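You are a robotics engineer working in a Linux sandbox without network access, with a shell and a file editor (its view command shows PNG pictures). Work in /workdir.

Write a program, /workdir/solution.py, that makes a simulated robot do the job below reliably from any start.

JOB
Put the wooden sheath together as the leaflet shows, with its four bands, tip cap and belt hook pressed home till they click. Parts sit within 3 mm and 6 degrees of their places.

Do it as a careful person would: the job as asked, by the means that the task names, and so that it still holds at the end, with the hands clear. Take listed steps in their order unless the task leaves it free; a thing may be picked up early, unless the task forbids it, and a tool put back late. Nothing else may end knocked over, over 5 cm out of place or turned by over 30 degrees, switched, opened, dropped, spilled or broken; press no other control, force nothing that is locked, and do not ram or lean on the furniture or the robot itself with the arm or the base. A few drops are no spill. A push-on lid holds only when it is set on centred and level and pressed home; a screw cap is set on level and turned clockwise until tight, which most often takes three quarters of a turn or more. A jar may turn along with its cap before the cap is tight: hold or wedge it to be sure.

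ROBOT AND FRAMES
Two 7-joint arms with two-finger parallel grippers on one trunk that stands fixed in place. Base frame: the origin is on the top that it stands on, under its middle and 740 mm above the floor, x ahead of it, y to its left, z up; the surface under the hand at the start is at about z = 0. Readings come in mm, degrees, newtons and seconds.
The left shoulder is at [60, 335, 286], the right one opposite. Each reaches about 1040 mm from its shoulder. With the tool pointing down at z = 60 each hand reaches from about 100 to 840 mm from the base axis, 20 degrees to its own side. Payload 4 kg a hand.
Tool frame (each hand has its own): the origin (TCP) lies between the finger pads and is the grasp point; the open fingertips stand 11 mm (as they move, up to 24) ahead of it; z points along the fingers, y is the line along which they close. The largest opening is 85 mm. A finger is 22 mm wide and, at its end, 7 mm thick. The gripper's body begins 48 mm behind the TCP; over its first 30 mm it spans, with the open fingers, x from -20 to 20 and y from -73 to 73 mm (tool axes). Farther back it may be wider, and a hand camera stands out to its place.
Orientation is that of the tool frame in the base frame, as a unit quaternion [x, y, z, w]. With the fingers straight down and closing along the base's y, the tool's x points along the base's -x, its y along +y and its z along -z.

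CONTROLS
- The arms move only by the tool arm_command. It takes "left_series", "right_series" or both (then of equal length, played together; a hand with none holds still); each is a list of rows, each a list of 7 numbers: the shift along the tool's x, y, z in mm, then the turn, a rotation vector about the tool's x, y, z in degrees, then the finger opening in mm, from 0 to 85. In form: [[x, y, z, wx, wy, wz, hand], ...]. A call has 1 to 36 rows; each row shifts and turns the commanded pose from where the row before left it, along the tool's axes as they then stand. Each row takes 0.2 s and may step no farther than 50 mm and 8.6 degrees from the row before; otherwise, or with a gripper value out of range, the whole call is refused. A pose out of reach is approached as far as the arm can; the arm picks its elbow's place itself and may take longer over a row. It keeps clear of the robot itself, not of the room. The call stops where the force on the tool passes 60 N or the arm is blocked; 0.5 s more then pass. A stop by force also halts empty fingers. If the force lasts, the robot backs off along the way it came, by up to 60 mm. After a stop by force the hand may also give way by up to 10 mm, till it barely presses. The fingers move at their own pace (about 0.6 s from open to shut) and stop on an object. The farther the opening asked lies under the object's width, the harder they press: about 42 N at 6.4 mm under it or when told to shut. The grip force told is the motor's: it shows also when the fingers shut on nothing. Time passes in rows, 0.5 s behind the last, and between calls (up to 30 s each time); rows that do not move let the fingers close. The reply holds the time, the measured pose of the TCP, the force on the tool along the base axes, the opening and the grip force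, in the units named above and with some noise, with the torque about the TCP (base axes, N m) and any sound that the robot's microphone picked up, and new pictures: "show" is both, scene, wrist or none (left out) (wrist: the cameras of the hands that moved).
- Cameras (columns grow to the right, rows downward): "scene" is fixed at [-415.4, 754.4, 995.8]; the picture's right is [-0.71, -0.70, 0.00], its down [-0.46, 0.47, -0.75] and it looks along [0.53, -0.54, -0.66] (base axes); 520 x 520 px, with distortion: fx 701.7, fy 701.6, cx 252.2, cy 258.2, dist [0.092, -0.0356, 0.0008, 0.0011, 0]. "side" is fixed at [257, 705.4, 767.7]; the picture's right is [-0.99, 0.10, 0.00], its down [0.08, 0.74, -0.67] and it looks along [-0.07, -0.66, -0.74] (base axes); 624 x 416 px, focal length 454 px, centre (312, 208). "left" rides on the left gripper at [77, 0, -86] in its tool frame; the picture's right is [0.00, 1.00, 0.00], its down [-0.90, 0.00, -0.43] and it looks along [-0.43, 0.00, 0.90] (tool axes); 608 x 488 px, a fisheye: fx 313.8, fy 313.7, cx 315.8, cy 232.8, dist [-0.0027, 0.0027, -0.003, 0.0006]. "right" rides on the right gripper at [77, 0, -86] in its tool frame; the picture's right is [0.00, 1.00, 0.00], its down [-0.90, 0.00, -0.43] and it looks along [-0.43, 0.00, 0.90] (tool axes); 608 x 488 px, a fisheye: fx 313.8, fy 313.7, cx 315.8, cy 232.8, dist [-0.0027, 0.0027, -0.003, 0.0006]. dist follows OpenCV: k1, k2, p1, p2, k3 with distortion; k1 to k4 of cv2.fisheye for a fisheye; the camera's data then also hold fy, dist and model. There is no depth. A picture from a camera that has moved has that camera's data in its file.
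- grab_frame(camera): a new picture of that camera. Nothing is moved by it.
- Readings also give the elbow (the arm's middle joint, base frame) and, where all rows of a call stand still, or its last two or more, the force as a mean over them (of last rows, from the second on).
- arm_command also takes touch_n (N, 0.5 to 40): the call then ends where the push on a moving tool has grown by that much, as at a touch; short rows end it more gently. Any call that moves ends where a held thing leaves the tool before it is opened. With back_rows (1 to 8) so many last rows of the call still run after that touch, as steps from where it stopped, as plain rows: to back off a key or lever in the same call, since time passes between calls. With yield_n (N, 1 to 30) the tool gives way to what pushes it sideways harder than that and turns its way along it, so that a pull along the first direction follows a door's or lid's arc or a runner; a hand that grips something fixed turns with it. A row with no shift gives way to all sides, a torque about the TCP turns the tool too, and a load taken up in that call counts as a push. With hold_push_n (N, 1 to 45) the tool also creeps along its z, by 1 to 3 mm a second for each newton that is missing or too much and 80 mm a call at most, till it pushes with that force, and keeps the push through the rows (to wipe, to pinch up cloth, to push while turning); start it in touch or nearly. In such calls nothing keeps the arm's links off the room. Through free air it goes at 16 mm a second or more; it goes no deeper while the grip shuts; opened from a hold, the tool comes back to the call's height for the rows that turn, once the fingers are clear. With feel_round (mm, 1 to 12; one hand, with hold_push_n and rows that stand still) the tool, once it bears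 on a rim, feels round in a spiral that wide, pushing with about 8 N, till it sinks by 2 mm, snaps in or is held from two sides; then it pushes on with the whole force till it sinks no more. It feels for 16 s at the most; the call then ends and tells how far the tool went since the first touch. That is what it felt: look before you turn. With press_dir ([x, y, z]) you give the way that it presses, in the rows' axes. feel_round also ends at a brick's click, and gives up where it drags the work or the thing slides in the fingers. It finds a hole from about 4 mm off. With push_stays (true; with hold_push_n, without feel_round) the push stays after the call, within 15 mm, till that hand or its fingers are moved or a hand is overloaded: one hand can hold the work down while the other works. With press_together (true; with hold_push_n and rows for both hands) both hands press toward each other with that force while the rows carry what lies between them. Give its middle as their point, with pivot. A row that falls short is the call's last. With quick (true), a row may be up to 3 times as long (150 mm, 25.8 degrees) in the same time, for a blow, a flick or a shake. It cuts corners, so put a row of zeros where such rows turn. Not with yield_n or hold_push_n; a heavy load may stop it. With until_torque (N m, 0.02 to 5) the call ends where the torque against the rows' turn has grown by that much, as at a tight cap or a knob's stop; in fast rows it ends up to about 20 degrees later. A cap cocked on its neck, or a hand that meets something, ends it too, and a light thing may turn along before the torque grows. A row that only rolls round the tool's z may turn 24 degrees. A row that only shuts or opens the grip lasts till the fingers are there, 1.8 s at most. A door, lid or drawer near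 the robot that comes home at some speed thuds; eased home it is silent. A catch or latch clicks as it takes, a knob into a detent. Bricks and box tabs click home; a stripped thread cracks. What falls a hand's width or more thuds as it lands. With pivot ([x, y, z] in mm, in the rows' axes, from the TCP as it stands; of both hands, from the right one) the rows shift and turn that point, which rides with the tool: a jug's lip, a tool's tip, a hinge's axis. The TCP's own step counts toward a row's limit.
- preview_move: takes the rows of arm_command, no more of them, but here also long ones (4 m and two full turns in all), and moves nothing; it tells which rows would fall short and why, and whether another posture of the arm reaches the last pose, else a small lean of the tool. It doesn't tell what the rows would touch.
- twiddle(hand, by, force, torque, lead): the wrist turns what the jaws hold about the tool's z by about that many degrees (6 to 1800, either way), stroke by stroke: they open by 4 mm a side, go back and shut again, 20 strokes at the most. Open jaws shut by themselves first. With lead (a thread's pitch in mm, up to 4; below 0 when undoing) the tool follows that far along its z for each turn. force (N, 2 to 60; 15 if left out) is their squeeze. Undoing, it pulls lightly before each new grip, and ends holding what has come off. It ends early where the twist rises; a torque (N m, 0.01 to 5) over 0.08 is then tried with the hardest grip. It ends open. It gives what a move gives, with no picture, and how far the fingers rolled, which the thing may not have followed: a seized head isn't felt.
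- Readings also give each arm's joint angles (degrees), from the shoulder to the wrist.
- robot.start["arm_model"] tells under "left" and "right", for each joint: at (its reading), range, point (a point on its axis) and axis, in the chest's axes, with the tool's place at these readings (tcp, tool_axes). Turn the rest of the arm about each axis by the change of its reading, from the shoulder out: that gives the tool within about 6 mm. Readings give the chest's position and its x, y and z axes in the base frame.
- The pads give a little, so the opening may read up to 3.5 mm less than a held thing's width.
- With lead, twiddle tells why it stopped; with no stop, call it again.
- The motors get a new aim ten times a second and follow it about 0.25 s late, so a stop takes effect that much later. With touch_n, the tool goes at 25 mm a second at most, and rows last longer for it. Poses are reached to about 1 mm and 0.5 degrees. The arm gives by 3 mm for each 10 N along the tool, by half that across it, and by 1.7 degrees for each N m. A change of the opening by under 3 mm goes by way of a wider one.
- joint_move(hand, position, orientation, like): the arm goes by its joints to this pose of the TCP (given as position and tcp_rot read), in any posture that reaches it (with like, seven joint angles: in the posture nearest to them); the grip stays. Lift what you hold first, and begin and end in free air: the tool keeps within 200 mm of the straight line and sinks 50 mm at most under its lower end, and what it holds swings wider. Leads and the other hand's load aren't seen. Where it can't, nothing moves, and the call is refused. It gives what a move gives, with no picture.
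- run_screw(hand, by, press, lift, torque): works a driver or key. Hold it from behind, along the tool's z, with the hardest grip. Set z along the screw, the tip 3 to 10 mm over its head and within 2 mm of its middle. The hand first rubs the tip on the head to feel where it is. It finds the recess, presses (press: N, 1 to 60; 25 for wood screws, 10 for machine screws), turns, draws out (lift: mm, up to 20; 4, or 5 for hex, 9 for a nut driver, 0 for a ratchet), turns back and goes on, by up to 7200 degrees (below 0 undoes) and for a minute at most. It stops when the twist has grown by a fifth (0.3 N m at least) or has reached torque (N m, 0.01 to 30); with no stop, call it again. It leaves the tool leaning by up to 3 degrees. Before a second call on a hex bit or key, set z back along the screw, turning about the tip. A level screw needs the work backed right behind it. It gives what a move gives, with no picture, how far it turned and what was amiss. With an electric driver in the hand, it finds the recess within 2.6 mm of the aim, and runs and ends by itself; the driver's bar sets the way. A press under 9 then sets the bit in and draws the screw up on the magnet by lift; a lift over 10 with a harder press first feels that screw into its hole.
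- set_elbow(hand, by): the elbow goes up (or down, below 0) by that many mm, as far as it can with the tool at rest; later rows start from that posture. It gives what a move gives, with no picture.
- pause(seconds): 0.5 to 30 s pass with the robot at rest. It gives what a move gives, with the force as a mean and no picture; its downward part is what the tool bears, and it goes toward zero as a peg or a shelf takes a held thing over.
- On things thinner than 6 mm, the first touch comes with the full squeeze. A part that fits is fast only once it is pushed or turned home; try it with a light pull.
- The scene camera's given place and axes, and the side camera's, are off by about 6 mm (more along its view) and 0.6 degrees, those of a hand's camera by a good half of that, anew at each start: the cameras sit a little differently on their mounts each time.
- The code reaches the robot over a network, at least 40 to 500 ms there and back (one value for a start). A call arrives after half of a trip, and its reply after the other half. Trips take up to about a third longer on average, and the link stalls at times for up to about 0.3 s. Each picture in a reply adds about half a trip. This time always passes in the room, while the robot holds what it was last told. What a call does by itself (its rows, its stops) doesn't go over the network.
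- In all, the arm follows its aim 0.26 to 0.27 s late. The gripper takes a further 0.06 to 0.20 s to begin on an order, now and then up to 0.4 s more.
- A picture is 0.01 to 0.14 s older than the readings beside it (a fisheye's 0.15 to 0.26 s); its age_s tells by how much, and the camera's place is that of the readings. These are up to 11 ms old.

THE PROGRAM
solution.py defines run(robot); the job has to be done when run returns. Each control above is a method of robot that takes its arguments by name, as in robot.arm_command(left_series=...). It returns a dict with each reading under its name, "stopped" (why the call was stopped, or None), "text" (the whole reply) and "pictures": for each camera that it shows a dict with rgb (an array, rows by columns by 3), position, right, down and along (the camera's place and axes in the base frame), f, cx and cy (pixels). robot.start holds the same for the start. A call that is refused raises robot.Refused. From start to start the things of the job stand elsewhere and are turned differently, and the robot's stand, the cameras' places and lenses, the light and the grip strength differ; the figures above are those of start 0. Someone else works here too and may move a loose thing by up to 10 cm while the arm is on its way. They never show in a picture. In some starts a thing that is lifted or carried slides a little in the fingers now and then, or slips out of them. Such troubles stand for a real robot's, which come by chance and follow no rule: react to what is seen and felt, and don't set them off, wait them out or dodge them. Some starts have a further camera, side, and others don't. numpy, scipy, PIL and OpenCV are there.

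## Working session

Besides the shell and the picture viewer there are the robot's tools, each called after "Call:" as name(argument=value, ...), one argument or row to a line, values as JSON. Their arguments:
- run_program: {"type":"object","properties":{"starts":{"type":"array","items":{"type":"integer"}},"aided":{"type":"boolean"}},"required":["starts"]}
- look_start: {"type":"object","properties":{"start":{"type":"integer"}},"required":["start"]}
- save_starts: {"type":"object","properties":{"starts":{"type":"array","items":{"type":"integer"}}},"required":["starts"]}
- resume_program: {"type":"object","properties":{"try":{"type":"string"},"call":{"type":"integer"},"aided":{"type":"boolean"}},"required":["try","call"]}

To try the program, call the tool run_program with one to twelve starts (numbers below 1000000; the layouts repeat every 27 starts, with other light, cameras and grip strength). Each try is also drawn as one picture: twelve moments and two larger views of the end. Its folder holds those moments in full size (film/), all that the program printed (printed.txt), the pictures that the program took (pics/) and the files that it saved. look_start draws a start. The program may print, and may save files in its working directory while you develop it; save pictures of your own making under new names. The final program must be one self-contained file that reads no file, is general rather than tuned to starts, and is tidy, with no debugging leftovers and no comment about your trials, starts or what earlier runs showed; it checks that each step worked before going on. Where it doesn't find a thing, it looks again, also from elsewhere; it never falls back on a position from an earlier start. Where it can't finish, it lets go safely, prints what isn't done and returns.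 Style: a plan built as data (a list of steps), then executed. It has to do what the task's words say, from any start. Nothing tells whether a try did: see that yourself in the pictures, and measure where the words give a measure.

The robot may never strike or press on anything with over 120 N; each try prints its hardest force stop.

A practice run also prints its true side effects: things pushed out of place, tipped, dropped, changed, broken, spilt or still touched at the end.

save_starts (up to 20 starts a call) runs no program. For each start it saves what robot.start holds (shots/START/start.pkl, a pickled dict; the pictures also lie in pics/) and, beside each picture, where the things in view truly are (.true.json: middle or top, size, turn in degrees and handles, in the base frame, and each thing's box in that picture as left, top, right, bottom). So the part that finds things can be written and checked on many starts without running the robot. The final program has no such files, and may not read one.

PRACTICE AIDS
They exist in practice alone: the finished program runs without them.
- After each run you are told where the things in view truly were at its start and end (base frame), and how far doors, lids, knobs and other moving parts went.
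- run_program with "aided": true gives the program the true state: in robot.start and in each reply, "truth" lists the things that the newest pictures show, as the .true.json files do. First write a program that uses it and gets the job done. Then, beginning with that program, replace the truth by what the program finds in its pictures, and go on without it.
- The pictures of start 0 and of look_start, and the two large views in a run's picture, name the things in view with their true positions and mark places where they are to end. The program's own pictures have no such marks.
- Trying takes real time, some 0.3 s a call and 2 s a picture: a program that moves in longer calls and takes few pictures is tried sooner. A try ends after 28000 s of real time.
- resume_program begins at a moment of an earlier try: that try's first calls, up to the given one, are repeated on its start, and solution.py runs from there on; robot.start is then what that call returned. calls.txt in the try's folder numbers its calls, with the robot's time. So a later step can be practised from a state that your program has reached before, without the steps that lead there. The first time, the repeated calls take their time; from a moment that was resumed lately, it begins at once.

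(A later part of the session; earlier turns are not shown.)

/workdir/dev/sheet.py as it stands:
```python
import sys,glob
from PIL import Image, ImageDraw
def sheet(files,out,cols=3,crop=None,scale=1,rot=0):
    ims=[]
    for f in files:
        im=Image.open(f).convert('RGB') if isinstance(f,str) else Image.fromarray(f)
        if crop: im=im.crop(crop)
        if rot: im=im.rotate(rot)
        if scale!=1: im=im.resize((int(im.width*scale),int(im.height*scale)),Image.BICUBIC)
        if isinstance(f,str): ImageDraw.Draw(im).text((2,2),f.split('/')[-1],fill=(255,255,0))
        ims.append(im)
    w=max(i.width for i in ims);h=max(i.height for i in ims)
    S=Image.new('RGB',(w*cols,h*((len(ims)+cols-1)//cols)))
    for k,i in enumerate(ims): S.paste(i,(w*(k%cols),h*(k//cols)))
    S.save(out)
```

View /workdir/pics/a.png

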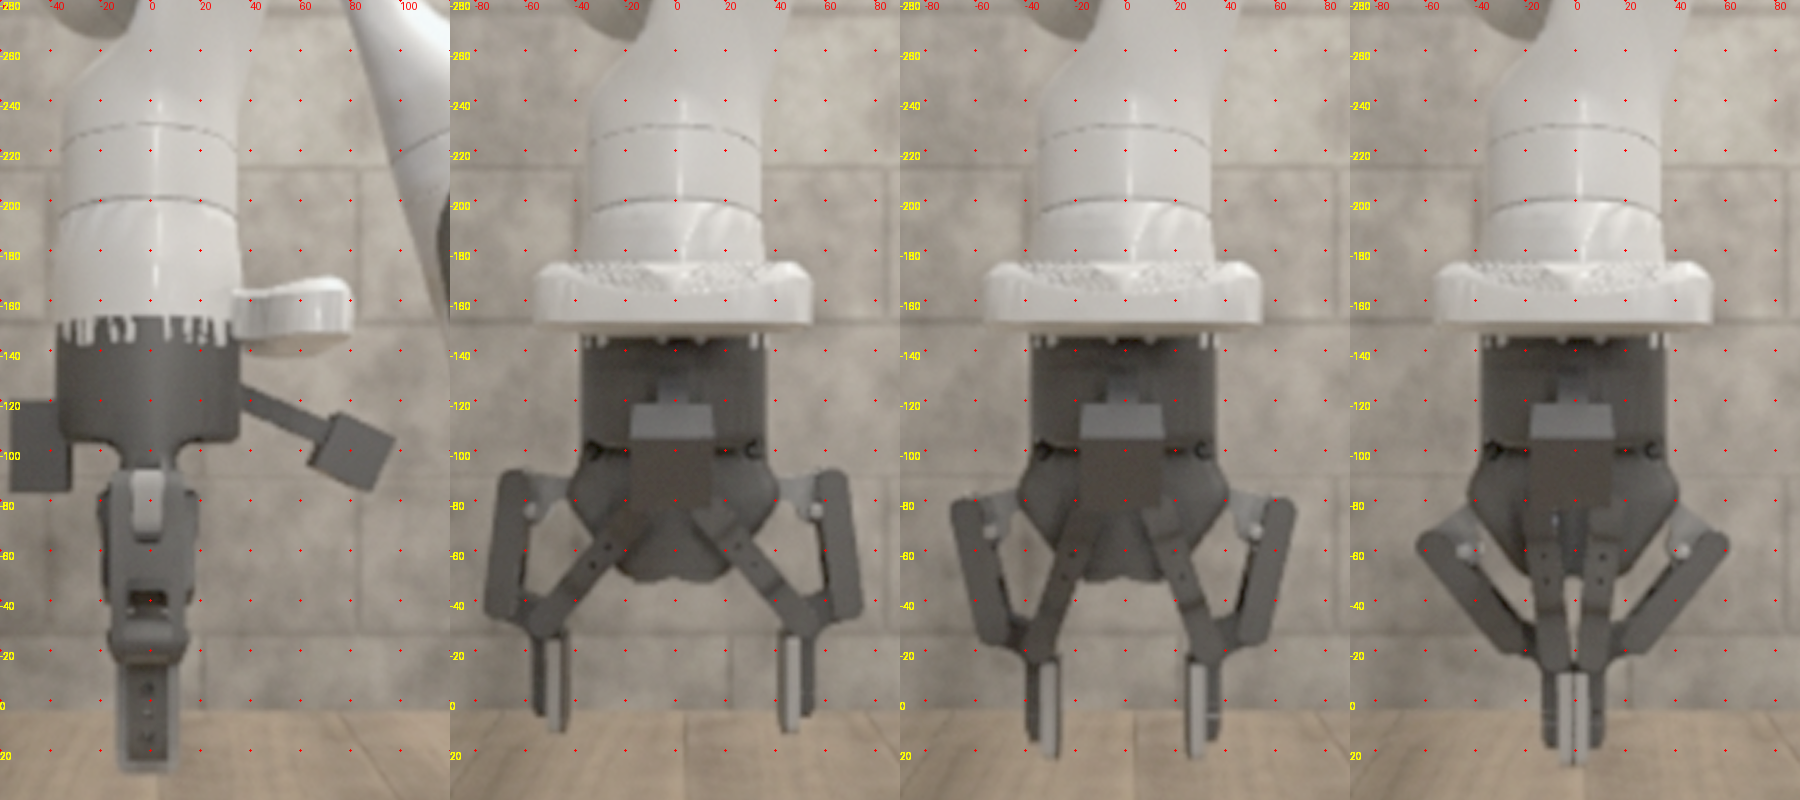

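```bash
cd /workdir; cat > dev/k0.py <<'E'
import pickle,glob,numpy as np
from scipy.spatial.transform import Rotation as Rot
np.set_printoptions(suppress=True,linewidth=160,precision=0)
rows=[];last=None
for f in sorted(glob.glob('runs/*/arm.pkl')):
  for a in pickle.load(open(f,'rb')):
    for h,s in(('left',1),('right',-1)):
        R=Rot.from_quat(a[h+'_tcp_rot']).as_matrix(); p=np.array(a[h+'_position']); q=np.array(a[h+'_joint angles'])
        z=R[:,2]; w=p-309.5*z; S=np.array([60,335*s,286]); d=np.linalg.norm(w-S); u=(w-S)/d
        side=np.cross([0,0,1],u); side/=np.linalg.norm(side); upv=np.cross(u,side); al=(421**2-314**2+d*d)/(2*d); e=S+u*al+upv*np.sqrt(max(421**2-al*al,0))
        f_=(w-e)/np.linalg.norm(w-e); bend=np.degrees(np.arccos(f_@z)); s2=side-(side@z)/(1+f_@z)*(f_+z)
        tw=np.degrees(np.arctan2(s2@R[:,0],-s2@R[:,1])); q5=np.degrees(np.arctan2(z@side,z@np.cross(side,f_)))
        E=np.array(a[h+'_elbow'])-S; sw=np.degrees(np.arctan2(E@side,E@upv))
        rows.append((s,*p,d,sw,bend,q[5],q5,q[4],tw,q[4]+q[6],q[6],q[2]))
rows=np.array(rows); _,i=np.unique((rows[:,[0,1,2,3,12]]/[1,60,60,80,40]).round(),axis=0,return_index=True)
print('s x y z d swivel bend q6 q5m q5 twist q5+q7 q7 q3'); print(rows[i][::2])
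E
python dev/k0.py
```

```text
s x y z d swivel bend q6 q5m q5 twist q5+q7 q7 q3
[[  -1.  195. -341.   40.  232.  -80.   24.   64.   33.   64.  -31.  -57. -121.  -86.]
 [  -1.  196. -347.   56.  238.  -28.   28.   28.   27.   23.  -31.  -39.  -62.  -44.]
 [  -1.  190.  -97.  184.  238.   36.   24.   53.   36.  -59. -150. -134.  -75.  -61.]
 [  -1.  249. -102.  140.  238.  -14.   20.   10.   65.  -34. -135. -136. -101.  -54.]
 [  -1.  263.  259.   37.  706.  -18.   92.   89.   29.  -14.  -82.  -71.  -57.  -16.]
 [  -1.  265.  258.   73.  707.  -17.   95.   92.   29.  -15.  -84.  -73.  -59.  -16.]
 [  -1.  237.  312.   30.  673.  -23.   67.   68.   -0.   23.   44.   57.   34.  -23.]
 [  -1.  299. -302.  199.  327.    0.   51.   51.    0.   -0.   82.   84.   85.  -20.]
 [  -1.  271. -136.   27.  263.  -26.   25.    2.   85.    4.  -89.  -89.  -93.  -37.]
 [  -1.  274. -147.  144.  297.  -26.   40.   30.   40.   -4.  -93.  -96.  -93.  -62.]
 [  -1.  298.   -1.  201.  467.  -14.   57.   58.   -0.   14.   64.   65.   51.  -31.]
 [  -1.  338. -330.   26.  282.   -8.   10.   12.    2.   30.   89.   90.   60.  -12.]
 [  -1.  337. -331.   71.  292.  -10.   21.   23.    1.   23.   89.   89.   66.  -22.]
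 [  -1.  349. -351.  300.  434.  -30.   72.   76.    0.   21. -177.  179.  157.  -99.]
 [  -1.  380. -280.  200.  395.   -3.   53.   53.   -0.    3.  -10.   -9.  -12.  -13.]
 [  -1.  377. -214.   36.  307.   -5.   12.   10.   43.  -25. -129. -128. -103.   -7.]
 [  -1.  370. -220.  101.  274.  -11.   24.   15.   70.  -54. -118. -117.  -63.  -26.]
 [  -1.  378. -204.   25.  310.   -6.   10.    8.   48.  -26. -131. -130. -104.   -8.]
 [  -1.  386. -184.   97.  341.  -62.   35.   42.   49.   59.  -99.  -98. -157.  -80.]
 [  -1.  383. -198.  102.  338.  -26.   35.   25.   47.    0.  -97.  -97.  -97.  -47.]
 [  -1.  387. -175.  162.  363.  -57.   44.   44.   38.   41. -104. -105. -146.  -85.]
 [  -1.  364. -200.  133.  510.  -10.   80.   79.    9.   -2.  -21.  -21.  -19.  -13.]
 [  -1.  370. -135.   36.  347.   -5.   18.   16.   31.  -15. -117. -116. -101.   -9.]
 [  -1.  384. -148.   85.  339.  -25.   31.   18.   55.   -2. -105. -103. -102.  -42.]
 [  -1.  371. -114.  124.  379.    0.   34.   34.   16.  -18. -121. -120. -102.    2.]
 [  -1.  383. -130.  256.  427.  -21.   59.   53.   28.   -7. -112. -111. -104.  -61.]
 [  -1.  370.  -88.   39.  367.   -5.   20.   18.   29.  -17. -123. -122. -105.   -7.]
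 [  -1.  384.  -65.  239.  436.  -22.   53.   48.   29.   -4. -120. -118. -115.  -55.]
 [  -1.  350.    9.   81.  366.   -9.   22.   15.   64.  -48. -131. -129.  -81.  -16.]
 [  -1.  387.   17.  262.  472.  -15.   51.   47.   27.  -10. -133. -131. -121.  -38.]
 [  -1.  371.   34.   26.  444.   -1.   25.   24.   17.  -17. -137. -137. -120.    0.]
 [  -1.  350.   39.   82.  384.   -8.   22.   16.   60.  -47. -135. -133.  -86.  -12.]
 [  -1.  351.   55.  146.  412.   -2.   29.   29.   41.  -40. -138. -138.  -98.   -1.]
 [  -1.  371.  101.   26.  493.    1.   30.   30.   13.  -18. -143. -143. -126.    3.]
 [  -1.  415. -198.  338.  525.  -28.   80.   84.    0.   21.  159.  159.  138.  -71.]
 [   1.   38.  200.   66.  274.   13.   37.   37.   -3.   14.    5.   -9.  -23.  -24.]
 [   1.  144.   80.   34.  277.    9.   12.   13.   -1.   33. -109.  109.   76.  -15.]
 [   1.  144.   79.   61.  285.   11.   18.   20.   -0.   28. -109.  108.   80.  -22.]
 [   1.  204.   60.   38.  318.   13.   18.   21.   -0.   32. -118.  118.   86.  -21.]
 [   1.  205.   60.   80.  329.   14.   27.   29.   -0.   26. -118.  118.   92.  -28.]
 [   1.  196.  256.   85.  263.    7.   38.   40.   22.   29.  -35.   33.    4.  -14.]
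 [   1.  235.   61.   40.  330.   67.   19.   68.    0.   77. -122.  123.   46.  -80.]
 [   1.  234.   60.   80.  340.   67.   28.   71.    0.   69. -122.  119.   50.  -86.]
 [   1.  218.  140.   69.  265.   15.   17.   22.    1.   39.  -38.   36.   -3.  -34.]
 [   1.  216.  175.   54.  237.   68.   10.   65.   -1.   76. -135.  120.   44.  -86.]
 [   1.  290.  150.  100.  398.   53.   52.   65.  -12.   40. -148.  142.  103.  -72.]
 [   1.  299.   99.  151.  379.   66.   43.   77.    0.   58. -135.  130.   72.  -93.]
 [   1.  301.  200.  101.  304.   13.   29.   31.    1.   23. -151.  150.  127.  -34.]
 [   1.  299.  300.  200.  330.    9.   51.   52.    0.   10.  -82.   82.   72.  -83.]
 [   1.  300.  600.  200.  421.   35.   54.   63.   -0.   34. -138.  137.  103.  -71.]
 [   1.  345.   89.   24.  381.   20.   23.   30.    0.   41.  -48.   51.   10.  -30.]
 [   1.  345.   89.   84.  392.   22.   34.   39.    0.   34.  -48.   50.   16.  -38.]
 [   1.  344.   90.   23.  379.   20.   23.   29.    0.   41.  -48.   51.    9.  -29.]
 [   1.  344.  147.   83.  300.   12.   27.   18.  -63.  -46.  106. -105.  -59.  -23.]
 [   1.  385.  154.   85.  339.    9.   31.   25.  -54.  -41.  104. -103.  -62.  -16.]
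 [   1.  340.  200.  160.  362.    5.   44.   44.    0.    6.   26.  -26.  -32.  -18.]
 [   1.  350.  350.  250.  399.   96.   62.  106.   -0.   52.  177.  157.  105. -124.]]
```

```bash
cd /workdir; df -h . | tail -1; du -sh runs; ls runs/023_start0/pics | head -5; cat runs/023_start0/pics/$(ls runs/023_start0/pics | grep json | head -1); python -c "
import cv2,scipy,numpy,sys; print(cv2.__version__,scipy.__version__,numpy.__version__,sys.version)"; python - <<'E'
import sys; sys.path.insert(0,'dev')
from sheet import sheet
sheet([f'shots/{s}/pics/000_scene.png' for s in (1,8,9,11,14,20)],'pics/a.png',3)
E
```

```text
/dev/vda        252G  1.8G   80G   3% /
284M	runs
000_left.json
000_left.png
000_right.json
000_right.png
000_scene.json
{"position": [353.0, 162.5, 414.7], "right": [-0.001, 1.0, -0.0003], "down": [0.902, 0.001, 0.4317], "along": [0.4317, 0.0001, -0.902], "f": 313.8, "cx": 315.8, "cy": 232.8, "fy": 313.7, "dist": [-0.0027, 0.0027, -0.003, 0.0006], "model": "fisheye", "age_s": 0.199}4.12.0 1.16.1 2.3.5 3.13.15 (main, Aug  5 2026, 12:25:43) [GCC 15.3.0]
```

View /workdir/pics/a.png

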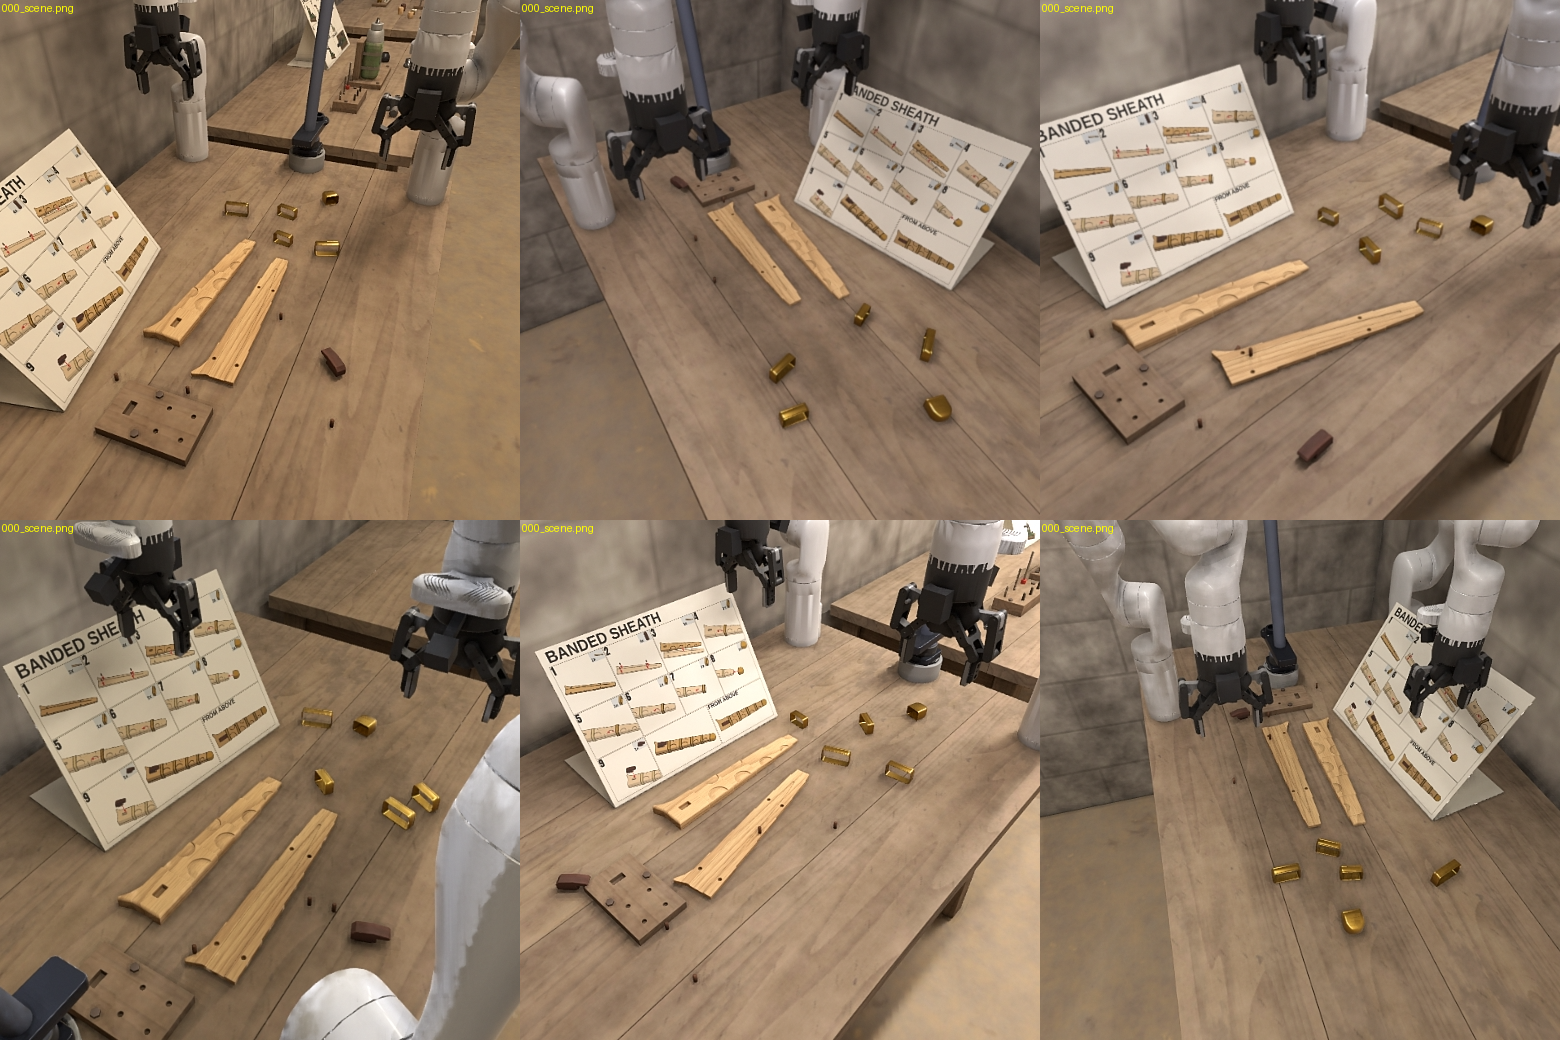

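```bash
cd /workdir && ls && ls dev && cat dev/base1.py dev/cam0.py dev/ba1.py
```

```text
dev
mont.py
pics
runs
shots
solution.py
start0
ba0.py
ba1.py
base0.py
base1.py
cam0.py
e1.py
e10.py
e11.py
e12.py
e2.py
e3.py
e4.py
e5.py
e6.py
e7.py
e8.py
e9.py
fit0.py
fit1.py
k0.py
m1.py
m2.py
sheet.py
import numpy as np, pickle, os, sys, time
from scipy.spatial.transform import Rotation as Rot
np.set_printoptions(suppress=True,linewidth=160)
def unit(v):
    v=np.asarray(v,float); return v/np.linalg.norm(v)
def pose(p,R=np.eye(3)):
    T=np.eye(4); T[:3,:3]=R; T[:3,3]=p; return T
def rot(v): return Rot.from_rotvec(v,degrees=True).as_matrix()
def rv(R): return Rot.from_matrix(R).as_rotvec(degrees=True)
def rz(a): return rot([0,0,a])
def ry(a): return rot([0,a,0])
def rx(a): return rot([a,0,0])
DOWN=np.diag([-1.,1,-1])
def down(yaw=0,lean=0): return rz(yaw)@ry(-lean)@DOWN
def split(R):
    z=R[:,2]; ax=np.cross([0,0,-1],z); s=np.linalg.norm(ax); sw=ax/max(s,1e-9)*np.degrees(np.arctan2(s,-z[2]))
    Y=rot(sw).T@R@DOWN; return sw,np.degrees(np.arctan2(Y[1,0],Y[0,0]))
def join(sw,yaw): return rot(sw)@rz(yaw)@DOWN
def up(T,d): return pose([0,0,d])@T
LOG=[];ARM=[]
class Bot:
    def __init__(s,robot):
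        s.r=robot; s.last=robot.start; s.grip={h:(85. if robot.start[h+'_gripper_width']>80 else 0 if robot.start[h+'_grasp_force']>10 else robot.start[h+'_gripper_width']) for h in('left','right')}
        s.cmd={h:s.meas(h) for h in('left','right')}
    def meas(s,h): return pose(s.last[h+'_position'],Rot.from_quat(s.last[h+'_tcp_rot']).as_matrix())
    def rows(s,A,B,g,step=40,turn=8,spin=0):
        s0,y0=split(A[:3,:3]); s1,y1=split(B[:3,:3]); dy=(y1-y0+180)%360-180+360*spin
        n=int(max(1,np.ceil(np.linalg.norm(B[:3,3]-A[:3,3])/step),np.ceil((np.linalg.norm(s1-s0)+abs(dy))/turn)))
        out=[];P=A
        for i in range(1,n+1):
            t=i/n; Q=pose(A[:3,3]*(1-t)+B[:3,3]*t,join(s0*(1-t)+s1*t,y0+dy*t)); D=np.linalg.inv(P)@Q; P=Q
            out.append([*map(float,D[:3,3]),*map(float,rv(D[:3,:3])),float(g)])
        return out
    def go(s,h,T,g=None,step=40,turn=8,still=0,spin=0,aim=None,**kw):
        if g is not None: s.grip[h]=g
        rows=s.rows(s.cmd[h],T,s.grip[h],step,turn,spin)+[[0,0,0,0,0,0,s.grip[h]]]*still
        s.cmd[h]=T
        for i in range(0,len(rows),36):
            s.last=s.r.arm_command(**{h+'_series':rows[i:i+36]},**kw); ARM.append({k:v for k,v in s.last.items() if k not in('pictures','truth')})
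            if s.last['stopped']: s.cmd[h]=s.meas(h); break
        M=s.meas(h); A=T if aim is None else aim
        print(h[0],M[:3,3],'err',(M[:3,3]-A[:3,3]).round(1),rv(M[:3,:3]@A[:3,:3].T).round(1),'F',s.last[h+'_force'],'M',s.last[h+'_ft_torque'],'w',s.last[h+'_gripper_width'],'q7',s.last[h+'_joint angles'][6],'t',s.last['time'],[x[:60] for x in s.extra()] or '')
        if np.linalg.norm(M[:3,3]-T[:3,3])>8: s.cmd[h]=M
        return s.last
    def extra(s): return [l for l in s.last['text'].split('\n') if not l.startswith(('left_','right_','chest','time','left joints','right joints'))] or ''
    def fine(s,h,T,g=None,n=4,tol=.3,atol=.15,**kw):
        s.go(h,T,g,**kw)
        for i in range(n):
            M=s.meas(h); d=T[:3,3]-M[:3,3]; w=rv(T[:3,:3]@M[:3,:3].T)
            if np.linalg.norm(d[:2])<tol and abs(d[2])<.7 and np.linalg.norm(w)<atol*2: break
            C=s.cmd[h]; s.go(h,pose(C[:3,3]+.7*d,rot(.7*w)@C[:3,:3]),aim=T)
    def shift(s,h,d,**kw): return s.go(h,pose(d)@s.cmd[h],**kw)
    def hand(s,h,g,n=3): return s.go(h,s.cmd[h],g=g,still=n)
    def snap(s,h,tag=''):
        r=s.r.grab_frame(camera=h)
        LOG.append(dict(tag=tag,hand=h,T=s.meas(h) if h in('left','right') else None,pic=r['pictures'][h],truth=r.get('truth'),w=s.last.get(h+'_gripper_width')))
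        return r
    def tell(s,h,*names):
        r=s.snap(h); print('  TRUTH',[(t['name'][-8:],t['centre'],t['yaw'],t['tilt'],t['foot_top_z']) for t in r['truth'] if any(n in t['name'] for n in names) and not ('band' in t['name'] and t['foot_top_z'][0]==0 and t['tilt']==90)])
def save():
    pickle.dump(LOG,open('log.pkl','wb')); pickle.dump(ARM,open('arm.pkl','wb'))
def ext(w): return np.sqrt(3600-(w/2-5)**2)-35.9
def at(P,R,tx=0,w=6): return pose(np.array(P,float)-R@[tx,0,ext(w)],R)
def still(b,h,n,**kw):
    b.last=b.r.arm_command(**{h+'_series':[[0,0,0,0,0,0,b.grip[h]]]*n},**kw); b.cmd[h]=b.meas(h)
    print('STILL',b.last[h+'_position'],b.last[h+'_force'],b.last['time'],b.extra())
def wait(b,n,s=3):
    for i in range(n):
        r=b.r.pause(seconds=s); x=[l for l in r['text'].split('\n') if 'heard' in l]
        if x: print('   WAIT',i,r['time'],x)
import numpy as np, cv2, pickle
from scipy.spatial.transform import Rotation as Rot
from scipy.optimize import least_squares
class Cam:
    def __init__(s,pic,off=np.zeros(6)):
        s.pic=pic; s.rgb=pic['rgb']
        R=np.stack([pic['right'],pic['down'],pic['along']],1); u,_,vt=np.linalg.svd(R); s.R0=u@vt; s.p0=np.array(pic['position'],float)
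        s.set(off)
    def set(s,off):
        s.p=s.p0+s.R0@off[:3]; s.R=s.R0@Rot.from_rotvec(off[3:],degrees=True).as_matrix(); return s
    def proj(s,P):
        q=(np.asarray(P,float)-s.p)@s.R; r=np.hypot(q[...,0],q[...,1]); t=np.arctan2(r,q[...,2]); k=s.pic['dist']; t2=t*t
        d=t*(1+t2*(k[0]+t2*(k[1]+t2*(k[2]+t2*k[3]))))/np.maximum(r,1e-9)
        return np.stack([s.pic['f']*d*q[...,0]+s.pic['cx'],s.pic['fy']*d*q[...,1]+s.pic['cy']],-1)
    def ray(s,uv):
        uv=np.asarray(uv,float); x=(uv[...,0]-s.pic['cx'])/s.pic['f']; y=(uv[...,1]-s.pic['cy'])/s.pic['fy']; d=np.hypot(x,y); t=d.copy(); k=s.pic['dist']
        for _ in range(4):
            t2=t*t; t=d/(1+t2*(k[0]+t2*(k[1]+t2*(k[2]+t2*k[3]))))
        a=np.sin(t)/np.maximum(d,1e-9)
        return np.stack([a*x,a*y,np.cos(t)],-1)@s.R.T
    def plane(s,uv,z):
        r=s.ray(uv); return s.p+r*((z-s.p[2])/r[...,2])[...,None]
    def ortho(s,O,X,Y,w,h,res):
        gx,gy=np.meshgrid(np.arange(w)*res,np.arange(h)*res)
        uv=s.proj(np.array(O)+gx[...,None]*np.array(X)+gy[...,None]*np.array(Y)).astype(np.float32)
        return cv2.remap(s.rgb,uv[...,0],uv[...,1],cv2.INTER_CUBIC)
import sys; sys.path.insert(0,'dev')
from cam0 import *
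import itertools
L=pickle.load(open('runs/004_start0/log.pkl','rb'))
hand=sys.argv[1]
cams=[Cam(l['pic']) for l in L if l['hand']==hand]
# orthophotos on z=0, patch matching
def orth(c,off):
    c.set(off)
    gx,gy=np.meshgrid(np.arange(0,600,.75),np.arange(-550,550,.75),indexing='ij')
    P=np.stack([gx,gy,0*gx],-1); uv=c.proj(P).astype(np.float32)
    g=cv2.GaussianBlur(np.log(c.rgb.astype(np.float32).sum(2)+10),(0,0),.7)
    m=np.ones(g.shape,np.uint8); m[275:]=0; m[c.rgb.sum(2)<60]=0; m=cv2.erode(m,np.ones((9,9),np.uint8),borderValue=0,borderType=cv2.BORDER_CONSTANT)
    o=cv2.remap(g,uv[...,0],uv[...,1],cv2.INTER_CUBIC); mm=cv2.remap(m,uv[...,0],uv[...,1],cv2.INTER_NEAREST)
    d=np.linalg.norm(P-c.p,axis=-1); mm[d*d/c.p[2]>420]=0
    rgb=cv2.remap(c.rgb,uv[...,0],uv[...,1],cv2.INTER_LINEAR).astype(float)
    return o-cv2.GaussianBlur(o,(0,0),5),mm,P
off=np.zeros(6)
for it in range(2):
    O=[orth(c,off) for c in cams]; M=[]
    h=24; S=12 if it==0 else 5
    for i,j in itertools.combinations(range(len(cams)),2):
        a,ma,P=O[i]; b,mb,_=O[j]; both=cv2.erode(ma&mb,np.ones((2*h+1,2*h+1),np.uint8))
        for x in range(h+S,a.shape[0]-h-S,32):
            for y in range(h+S,a.shape[1]-h-S,32):
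                if not both[x,y]: continue
                t=a[x-h:x+h+1,y-h:y+h+1]
                if t.std()>0.045: continue
                r=cv2.matchTemplate(b[x-h-S:x+h+S+1,y-h-S:y+h+S+1],t,cv2.TM_CCOEFF_NORMED)
                k=np.unravel_index(r.argmax(),r.shape)
                if r[k]<.6 or min(k)==0 or max(k)==2*S: continue
                q=r[k[0]-1:k[0]+2,k[1]-1:k[1]+2]
                g=np.array([q[2,1]-q[0,1],q[1,2]-q[1,0]])/2; H=np.array([[q[2,1]+q[0,1]-2*q[1,1],(q[2,2]+q[0,0]-q[0,2]-q[2,0])/4],[0,q[1,2]+q[1,0]-2*q[1,1]]]); H[1,0]=H[0,1]
                w,V=np.linalg.eigh(-H)
                if w[0]<=0.002: continue
                d=np.array(k)-S-np.linalg.solve(H,g)
                W=(V*np.sqrt(w)).T/np.sqrt(.1)
                M.append((i,j,cams[i].proj(P[x,y]),cams[j].proj(P[x,y]+[*(d*.75),0]),W))
    print(len(M))
    I=np.array([m[0] for m in M]);J=np.array([m[1] for m in M]);A=np.array([m[2] for m in M]);B=np.array([m[3] for m in M]);W=np.array([m[4] for m in M])
    def res(x,per=None):
        pa=np.zeros((len(M),3));pb=pa.copy()
        for k,c in enumerate(cams):
            c.set(x[:6]+(0 if per is None else per[k])); pa[I==k]=c.plane(A[I==k],x[6]); pb[J==k]=c.plane(B[J==k],x[6])
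        return np.einsum('nij,nj->ni',W,(pa-pb)[:,:2]).ravel()
    s=least_squares(res,np.r_[off,0],loss='cauchy',f_scale=.2); off=s.x[:6]
    print(s.x.round(2),np.percentile(abs(s.fun),[50,75,90]).round(3), np.sqrt(np.diag(np.linalg.inv(s.jac.T@s.jac))).round(2))
x0=s.x
s=least_squares(lambda x:np.r_[res(x[:7],x[7:].reshape(-1,6)),(x[7:].reshape(-1,6)*[.3,.3,.3,1,1,1]).ravel()],np.r_[x0,np.zeros(6*len(cams))],loss='cauchy',f_scale=.2)
print(s.x[:7].round(2),np.percentile(abs(s.fun),[50,75,90]).round(3)); print(s.x[7:].reshape(-1,6).round(2))
```

```bash
cd /workdir && cat dev/fit0.py dev/fit1.py dev/k0.py dev/sheet.py; cat dev/e12.py | head -80
```

```text
import sys; sys.path.insert(0,'dev')
from cam0 import *
from base1 import pose,rot,rv,rz,unit
from PIL import Image, ImageDraw
SECT=[(0,70,29,28.3,18.5,18.5),(70,135,27,26.2,17.3,17),(135,200,25,23.7,15.7,15.2),(200,260,22.3,20.8,13.9,13.4),(260,315,19.5,17.5,12.2,11.6),(315,335,16.3,13.3,10.2,8.8)]
def half(front,S=SECT):
    out=[]
    for x0,x1,w0,w1,h0,h1 in S:
        if not front: h0=h1=11
        out.append(np.array([(x,s*w,z) for x,w,h in((x0,w0,h0),(x1,w1,h1)) for s in(-1,1) for z in(0,h)],float))
    h=18.5 if front else 11
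    for poly in([(0,20),(-7,41.5),(-4.5,44),(12,34.2),(12,20)],[(12,20),(12,34.2),(29,28.7),(29,20)]):
        out.append(np.array([(x,y,z) for x,y in poly for z in(0,h)],float))
    return out
def silhouette(cam,pieces,T,gap=2.5):
    eye=T[:3,:3].T@(cam.p-T[:3,3]); allv=np.vstack(pieces)-eye; c=unit((allv/np.linalg.norm(allv,axis=1)[:,None]).mean(0))
    a=unit(np.cross(c,[.31,.83,.46])); B=np.stack([a,np.cross(c,a)],1)
    flat=lambda P:((P-eye)@B)/np.maximum((P-eye)@c,1)[:,None]
    P=[];D=[];own=[];hulls=[]
    for k,V in enumerate(pieces):
        q=flat(V); i=cv2.convexHull((q*1000).astype(np.float32),returnPoints=False)[:,0]; j=np.roll(i,-1)
        e=q[j]-q[i]; n=np.stack([e[:,1],-e[:,0]],1); n/=np.linalg.norm(n,axis=1)[:,None]+1e-12; hulls.append((n,(n*q[i]).sum(1)))
        for u,v in zip(i,j):
            d=V[v]-V[u]; m=int(np.ceil(np.linalg.norm(e[list(i).index(u)])*np.linalg.norm(V[u]-eye)/gap))
            if m: P.append(V[u]+d*((np.arange(m)+.5)/m)[:,None]); D.append(np.tile(unit(d),(m,1))); own+=[k]*m
    P=np.vstack(P);D=np.vstack(D);own=np.array(own); q=flat(P); keep=np.ones(len(P),bool)
    for k,(n,o) in enumerate(hulls): keep&=~(((q@n.T-o).max(1)<.002)&(own!=k))
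    return P[keep],D[keep]
def xf(T,P): return P@T[:3,:3].T+T[:3,3]
def edges(cam,img,P,D,T,reach):
    W=xf(T,P); uv=cam.proj(W); t=cam.proj(W+D@T[:3,:3].T*.1)-uv; t/=np.linalg.norm(t,axis=1)[:,None]; n=np.stack([t[:,1],-t[:,0]],1)
    s=np.arange(-reach-1,reach+1.01,.5); g=uv[:,None]+n[:,None]*s[:,None]
    pr=sum(cv2.remap(img,(g+k*t[:,None]).astype(np.float32),None,cv2.INTER_CUBIC,borderMode=cv2.BORDER_REPLICATE) for k in(-1,0,1))/3
    d=pr[:,:-2]-pr[:,2:]; s=s[1:-1]; k=np.clip((d*np.exp(-.5*(s/reach)**2)).argmax(1),1,len(s)-2); r=np.arange(len(P))
    a,b,c=d[r,k-1],d[r,k],d[r,k+1]; sub=np.clip(.25*(a-c)/np.minimum(a-2*b+c,-1e-6),-.5,.5)
    ok=(uv[:,0]>5)&(uv[:,0]<600)&(uv[:,1]>5)&(uv[:,1]<480)&(b>0)
    return uv+n*(s[k]+sub)[:,None],n,b*ok
def woodimg(cam): return cv2.GaussianBlur(cam.rgb.astype(np.float32)@np.float32([1,.5,-.7]),(0,0),.6)
def step(T,x): return T@pose(x[:3],rot(x[3:]))
def fit(cams,pieces,T,sig,feat=woodimg,reaches=(10,6,3,2,2),vis=None):
    sig=np.array(sig,float); T0=T; x=np.zeros(6); imgs=[feat(c) for c in cams]
    for reach in reaches:
        T=step(T0,x); obs=[]
        for c,img in zip(cams,imgs):
            P,D=silhouette(c,pieces,T); e,n,b=edges(c,img,P,D,T,reach)
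            if vis: b=b*vis(c,xf(T,P))
            w=np.clip(b/np.percentile(b[b>0],60),0,1); obs.append((c,P,e,n,w))
        res=lambda x:np.concatenate([((c.proj(xf(step(T0,x),P))-e)*n).sum(1) for c,P,e,n,w in obs]); w=np.concatenate([o[4] for o in obs])
        for _ in range(4):
            r=res(x); J=np.stack([(res(x+d)-r)/1e-3 for d in np.eye(6)*1e-3],1); ww=w**2/(1+(r/(.15*reach))**2)
            x=x-np.linalg.solve((J.T*ww)@J+np.diag(1/sig**2),(J.T*ww)@r+x/sig**2)
    return step(T0,x),obs,res(x),w
def draw(cam,pieces,T,scale=2):
    im=Image.fromarray(cam.rgb).resize((608*scale,488*scale),Image.BICUBIC); d=ImageDraw.Draw(im)
    P,D=silhouette(cam,pieces,T)
    for u,v in (cam.proj(xf(T,P))+.5)*scale: d.point((u,v),fill=(0,0,255)); d.point((u+1,v),fill=(0,255,255))
    return im
FLAT=[30,30,.01,.001,.001,10]
def show(T): return 'p %s yaw %.2f tilt %s'%(T[:3,3].round(2),np.degrees(np.arctan2(T[1,0],T[0,0])),np.degrees(T[2,:2]).round(2))
OFFL=np.array([2.7,0.1,-1.6,0.55,-0.48,0.11])
if __name__=='__main__':
    L=pickle.load(open('runs/004_start0/log.pkl','rb')); cams=[Cam(l['pic'],OFFL) for l in L if l['hand']=='left']
    for i in(3,4,5):
        T,obs,r,w=fit([cams[i]],half(0),pose([216,293,0],rz(-89.2)),FLAT); print(show(T),np.median(abs(r[w>.5])))
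    for i in(6,7,8):
        T,obs,r,w=fit([cams[i]],half(1),pose([342.5,239,0],rz(-89.2)),FLAT); print(show(T),np.median(abs(r[w>.5])))
    c=Cam(pickle.load(open('runs/009_start0/log.pkl','rb'))[-1]['pic'],OFFL)
    T,obs,r,w=fit([c],half(0),pose([216,290,0],rz(-89.2)),FLAT); print(show(T),np.median(abs(r[w>.5])))
    draw(c,half(0),T).crop((0,250,1216,600)).save('pics/a.png')
import sys; sys.path.insert(0,'dev')
from fit0 import *
def rrect(a,b,r,n=3):
    return np.array([(sx*(a-r)+r*np.cos(t),sy*(b-r)+r*np.sin(t)) for k,(sx,sy) in enumerate(((1,1),(-1,1),(-1,-1),(1,-1))) for t in np.radians(90*k+np.linspace(0,90,n+1))])
def band(w,h,r=5,l=15): return [np.array([(x,y,z) for y,z in rrect(w/2,h/2,r) for x in(-l/2,l/2)])]
def cap(w=36,h=25,l=35):
    return [np.array([(x,y,z) for x,a,b in((0,18,12.5),(4,18,12.5),(20,17,11),(27,14,9),(32,9,6),(35,3,2)) for y,z in rrect(a,b,min(5,b))])]
def brassimg(cam):
    c=cv2.GaussianBlur(cam.rgb.astype(np.float32),(0,0),.6); return (c[...,0]+c[...,1]-2*c[...,2])/(c[...,0]+c[...,1]+30)
if __name__=='__main__':
    L=pickle.load(open('runs/004_start0/log.pkl','rb')); cams=[Cam(l['pic'],OFFL) for l in L if l['hand']=='left']
    ims=[]
    for p,yaw,w,h,v in(((380,-199),-110,58,32,(2,6,7)),((229,-82),-100,53,30,(4,5,6,7)),((100,-129),-105,48,28,(4,5)),((269,-124),-75,43,26,(4,6,7))):
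        T,obs,r,ww=fit([cams[i] for i in v],band(w,h),pose([*p,h/2],rz(yaw)),np.array(FLAT)*[1,1,1,1,1,1],brassimg,(6,4,3,2,2)); print(show(T),np.median(abs(r[ww>.5])))
        for i in v[-2:]:
            u,vv=cams[i].proj(T[:3,3])*4; ims.append(np.array(draw(cams[i],band(w,h),T,4).crop((u-190,vv-190,u+190,vv+190))))
    rc=[Cam(l['pic'],np.array([0,-.5,0,.12,-.26,.12])) for l in L if l['hand']=='right']
    T,obs,r,ww=fit([rc[3]],cap(),pose([193,-313,12.5],rz(-112+40)),FLAT,brassimg,(14,10,6,4,3,2,2)); print(show(T),np.median(abs(r[ww>.5])))
    u,vv=rc[3].proj(T[:3,3])*4; ims.append(np.array(draw(rc[3],cap(),T,4).crop((u-190,vv-190,u+190,vv+190))))
    from sheet import sheet; sheet(ims,'pics/a.png',5)
import pickle,glob,numpy as np
from scipy.spatial.transform import Rotation as Rot
np.set_printoptions(suppress=True,linewidth=160,precision=0)
rows=[];last=None
for f in sorted(glob.glob('runs/*/arm.pkl')):
  for a in pickle.load(open(f,'rb')):
    for h,s in(('left',1),('right',-1)):
        R=Rot.from_quat(a[h+'_tcp_rot']).as_matrix(); p=np.array(a[h+'_position']); q=np.array(a[h+'_joint angles'])
        z=R[:,2]; w=p-309.5*z; S=np.array([60,335*s,286]); d=np.linalg.norm(w-S); u=(w-S)/d
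        side=np.cross([0,0,1],u); side/=np.linalg.norm(side); upv=np.cross(u,side); al=(421**2-314**2+d*d)/(2*d); e=S+u*al+upv*np.sqrt(max(421**2-al*al,0))
        f_=(w-e)/np.linalg.norm(w-e); bend=np.degrees(np.arccos(f_@z)); s2=side-(side@z)/(1+f_@z)*(f_+z)
        tw=np.degrees(np.arctan2(s2@R[:,0],-s2@R[:,1])); q5=np.degrees(np.arctan2(z@side,z@np.cross(side,f_)))
        E=np.array(a[h+'_elbow'])-S; sw=np.degrees(np.arctan2(E@side,E@upv))
        rows.append((s,*p,d,sw,bend,q[5],q5,q[4],tw,q[4]+q[6],q[6],q[2]))
rows=np.array(rows); _,i=np.unique((rows[:,[0,1,2,3,12]]/[1,60,60,80,40]).round(),axis=0,return_index=True)
print('s x y z d swivel bend q6 q5m q5 twist q5+q7 q7 q3'); print(rows[i][::2])
import sys,glob
from PIL import Image, ImageDraw
def sheet(files,out,cols=3,crop=None,scale=1,rot=0):
    ims=[]
    for f in files:
        im=Image.open(f).convert('RGB') if isinstance(f,str) else Image.fromarray(f)
        if crop: im=im.crop(crop)
        if rot: im=im.rotate(rot)
        if scale!=1: im=im.resize((int(im.width*scale),int(im.height*scale)),Image.BICUBIC)
        if isinstance(f,str): ImageDraw.Draw(im).text((2,2),f.split('/')[-1],fill=(255,255,0))
        ims.append(im)
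    w=max(i.width for i in ims);h=max(i.height for i in ims)
    S=Image.new('RGB',(w*cols,h*((len(ims)+cols-1)//cols)))
    for k,i in enumerate(ims): S.paste(i,(w*(k%cols),h*(k//cols)))
    S.save(out)
def run(robot):
    b=Bot(robot)
    try:
        b.go('left',pose([330,120,200],down(0))); b.go('right',pose([330,-110,330],down(90,62)))
        for yaw in (0,90):
            for w in (85,50,20,0):
                b.go('left',pose([330,120,200],down(yaw)),g=w,still=4); b.snap('right'); LOG[-1]['other']=b.meas('left'); LOG[-1]['w']=w; b.snap('left'); LOG[-1]['w']=w
    finally: save()
```

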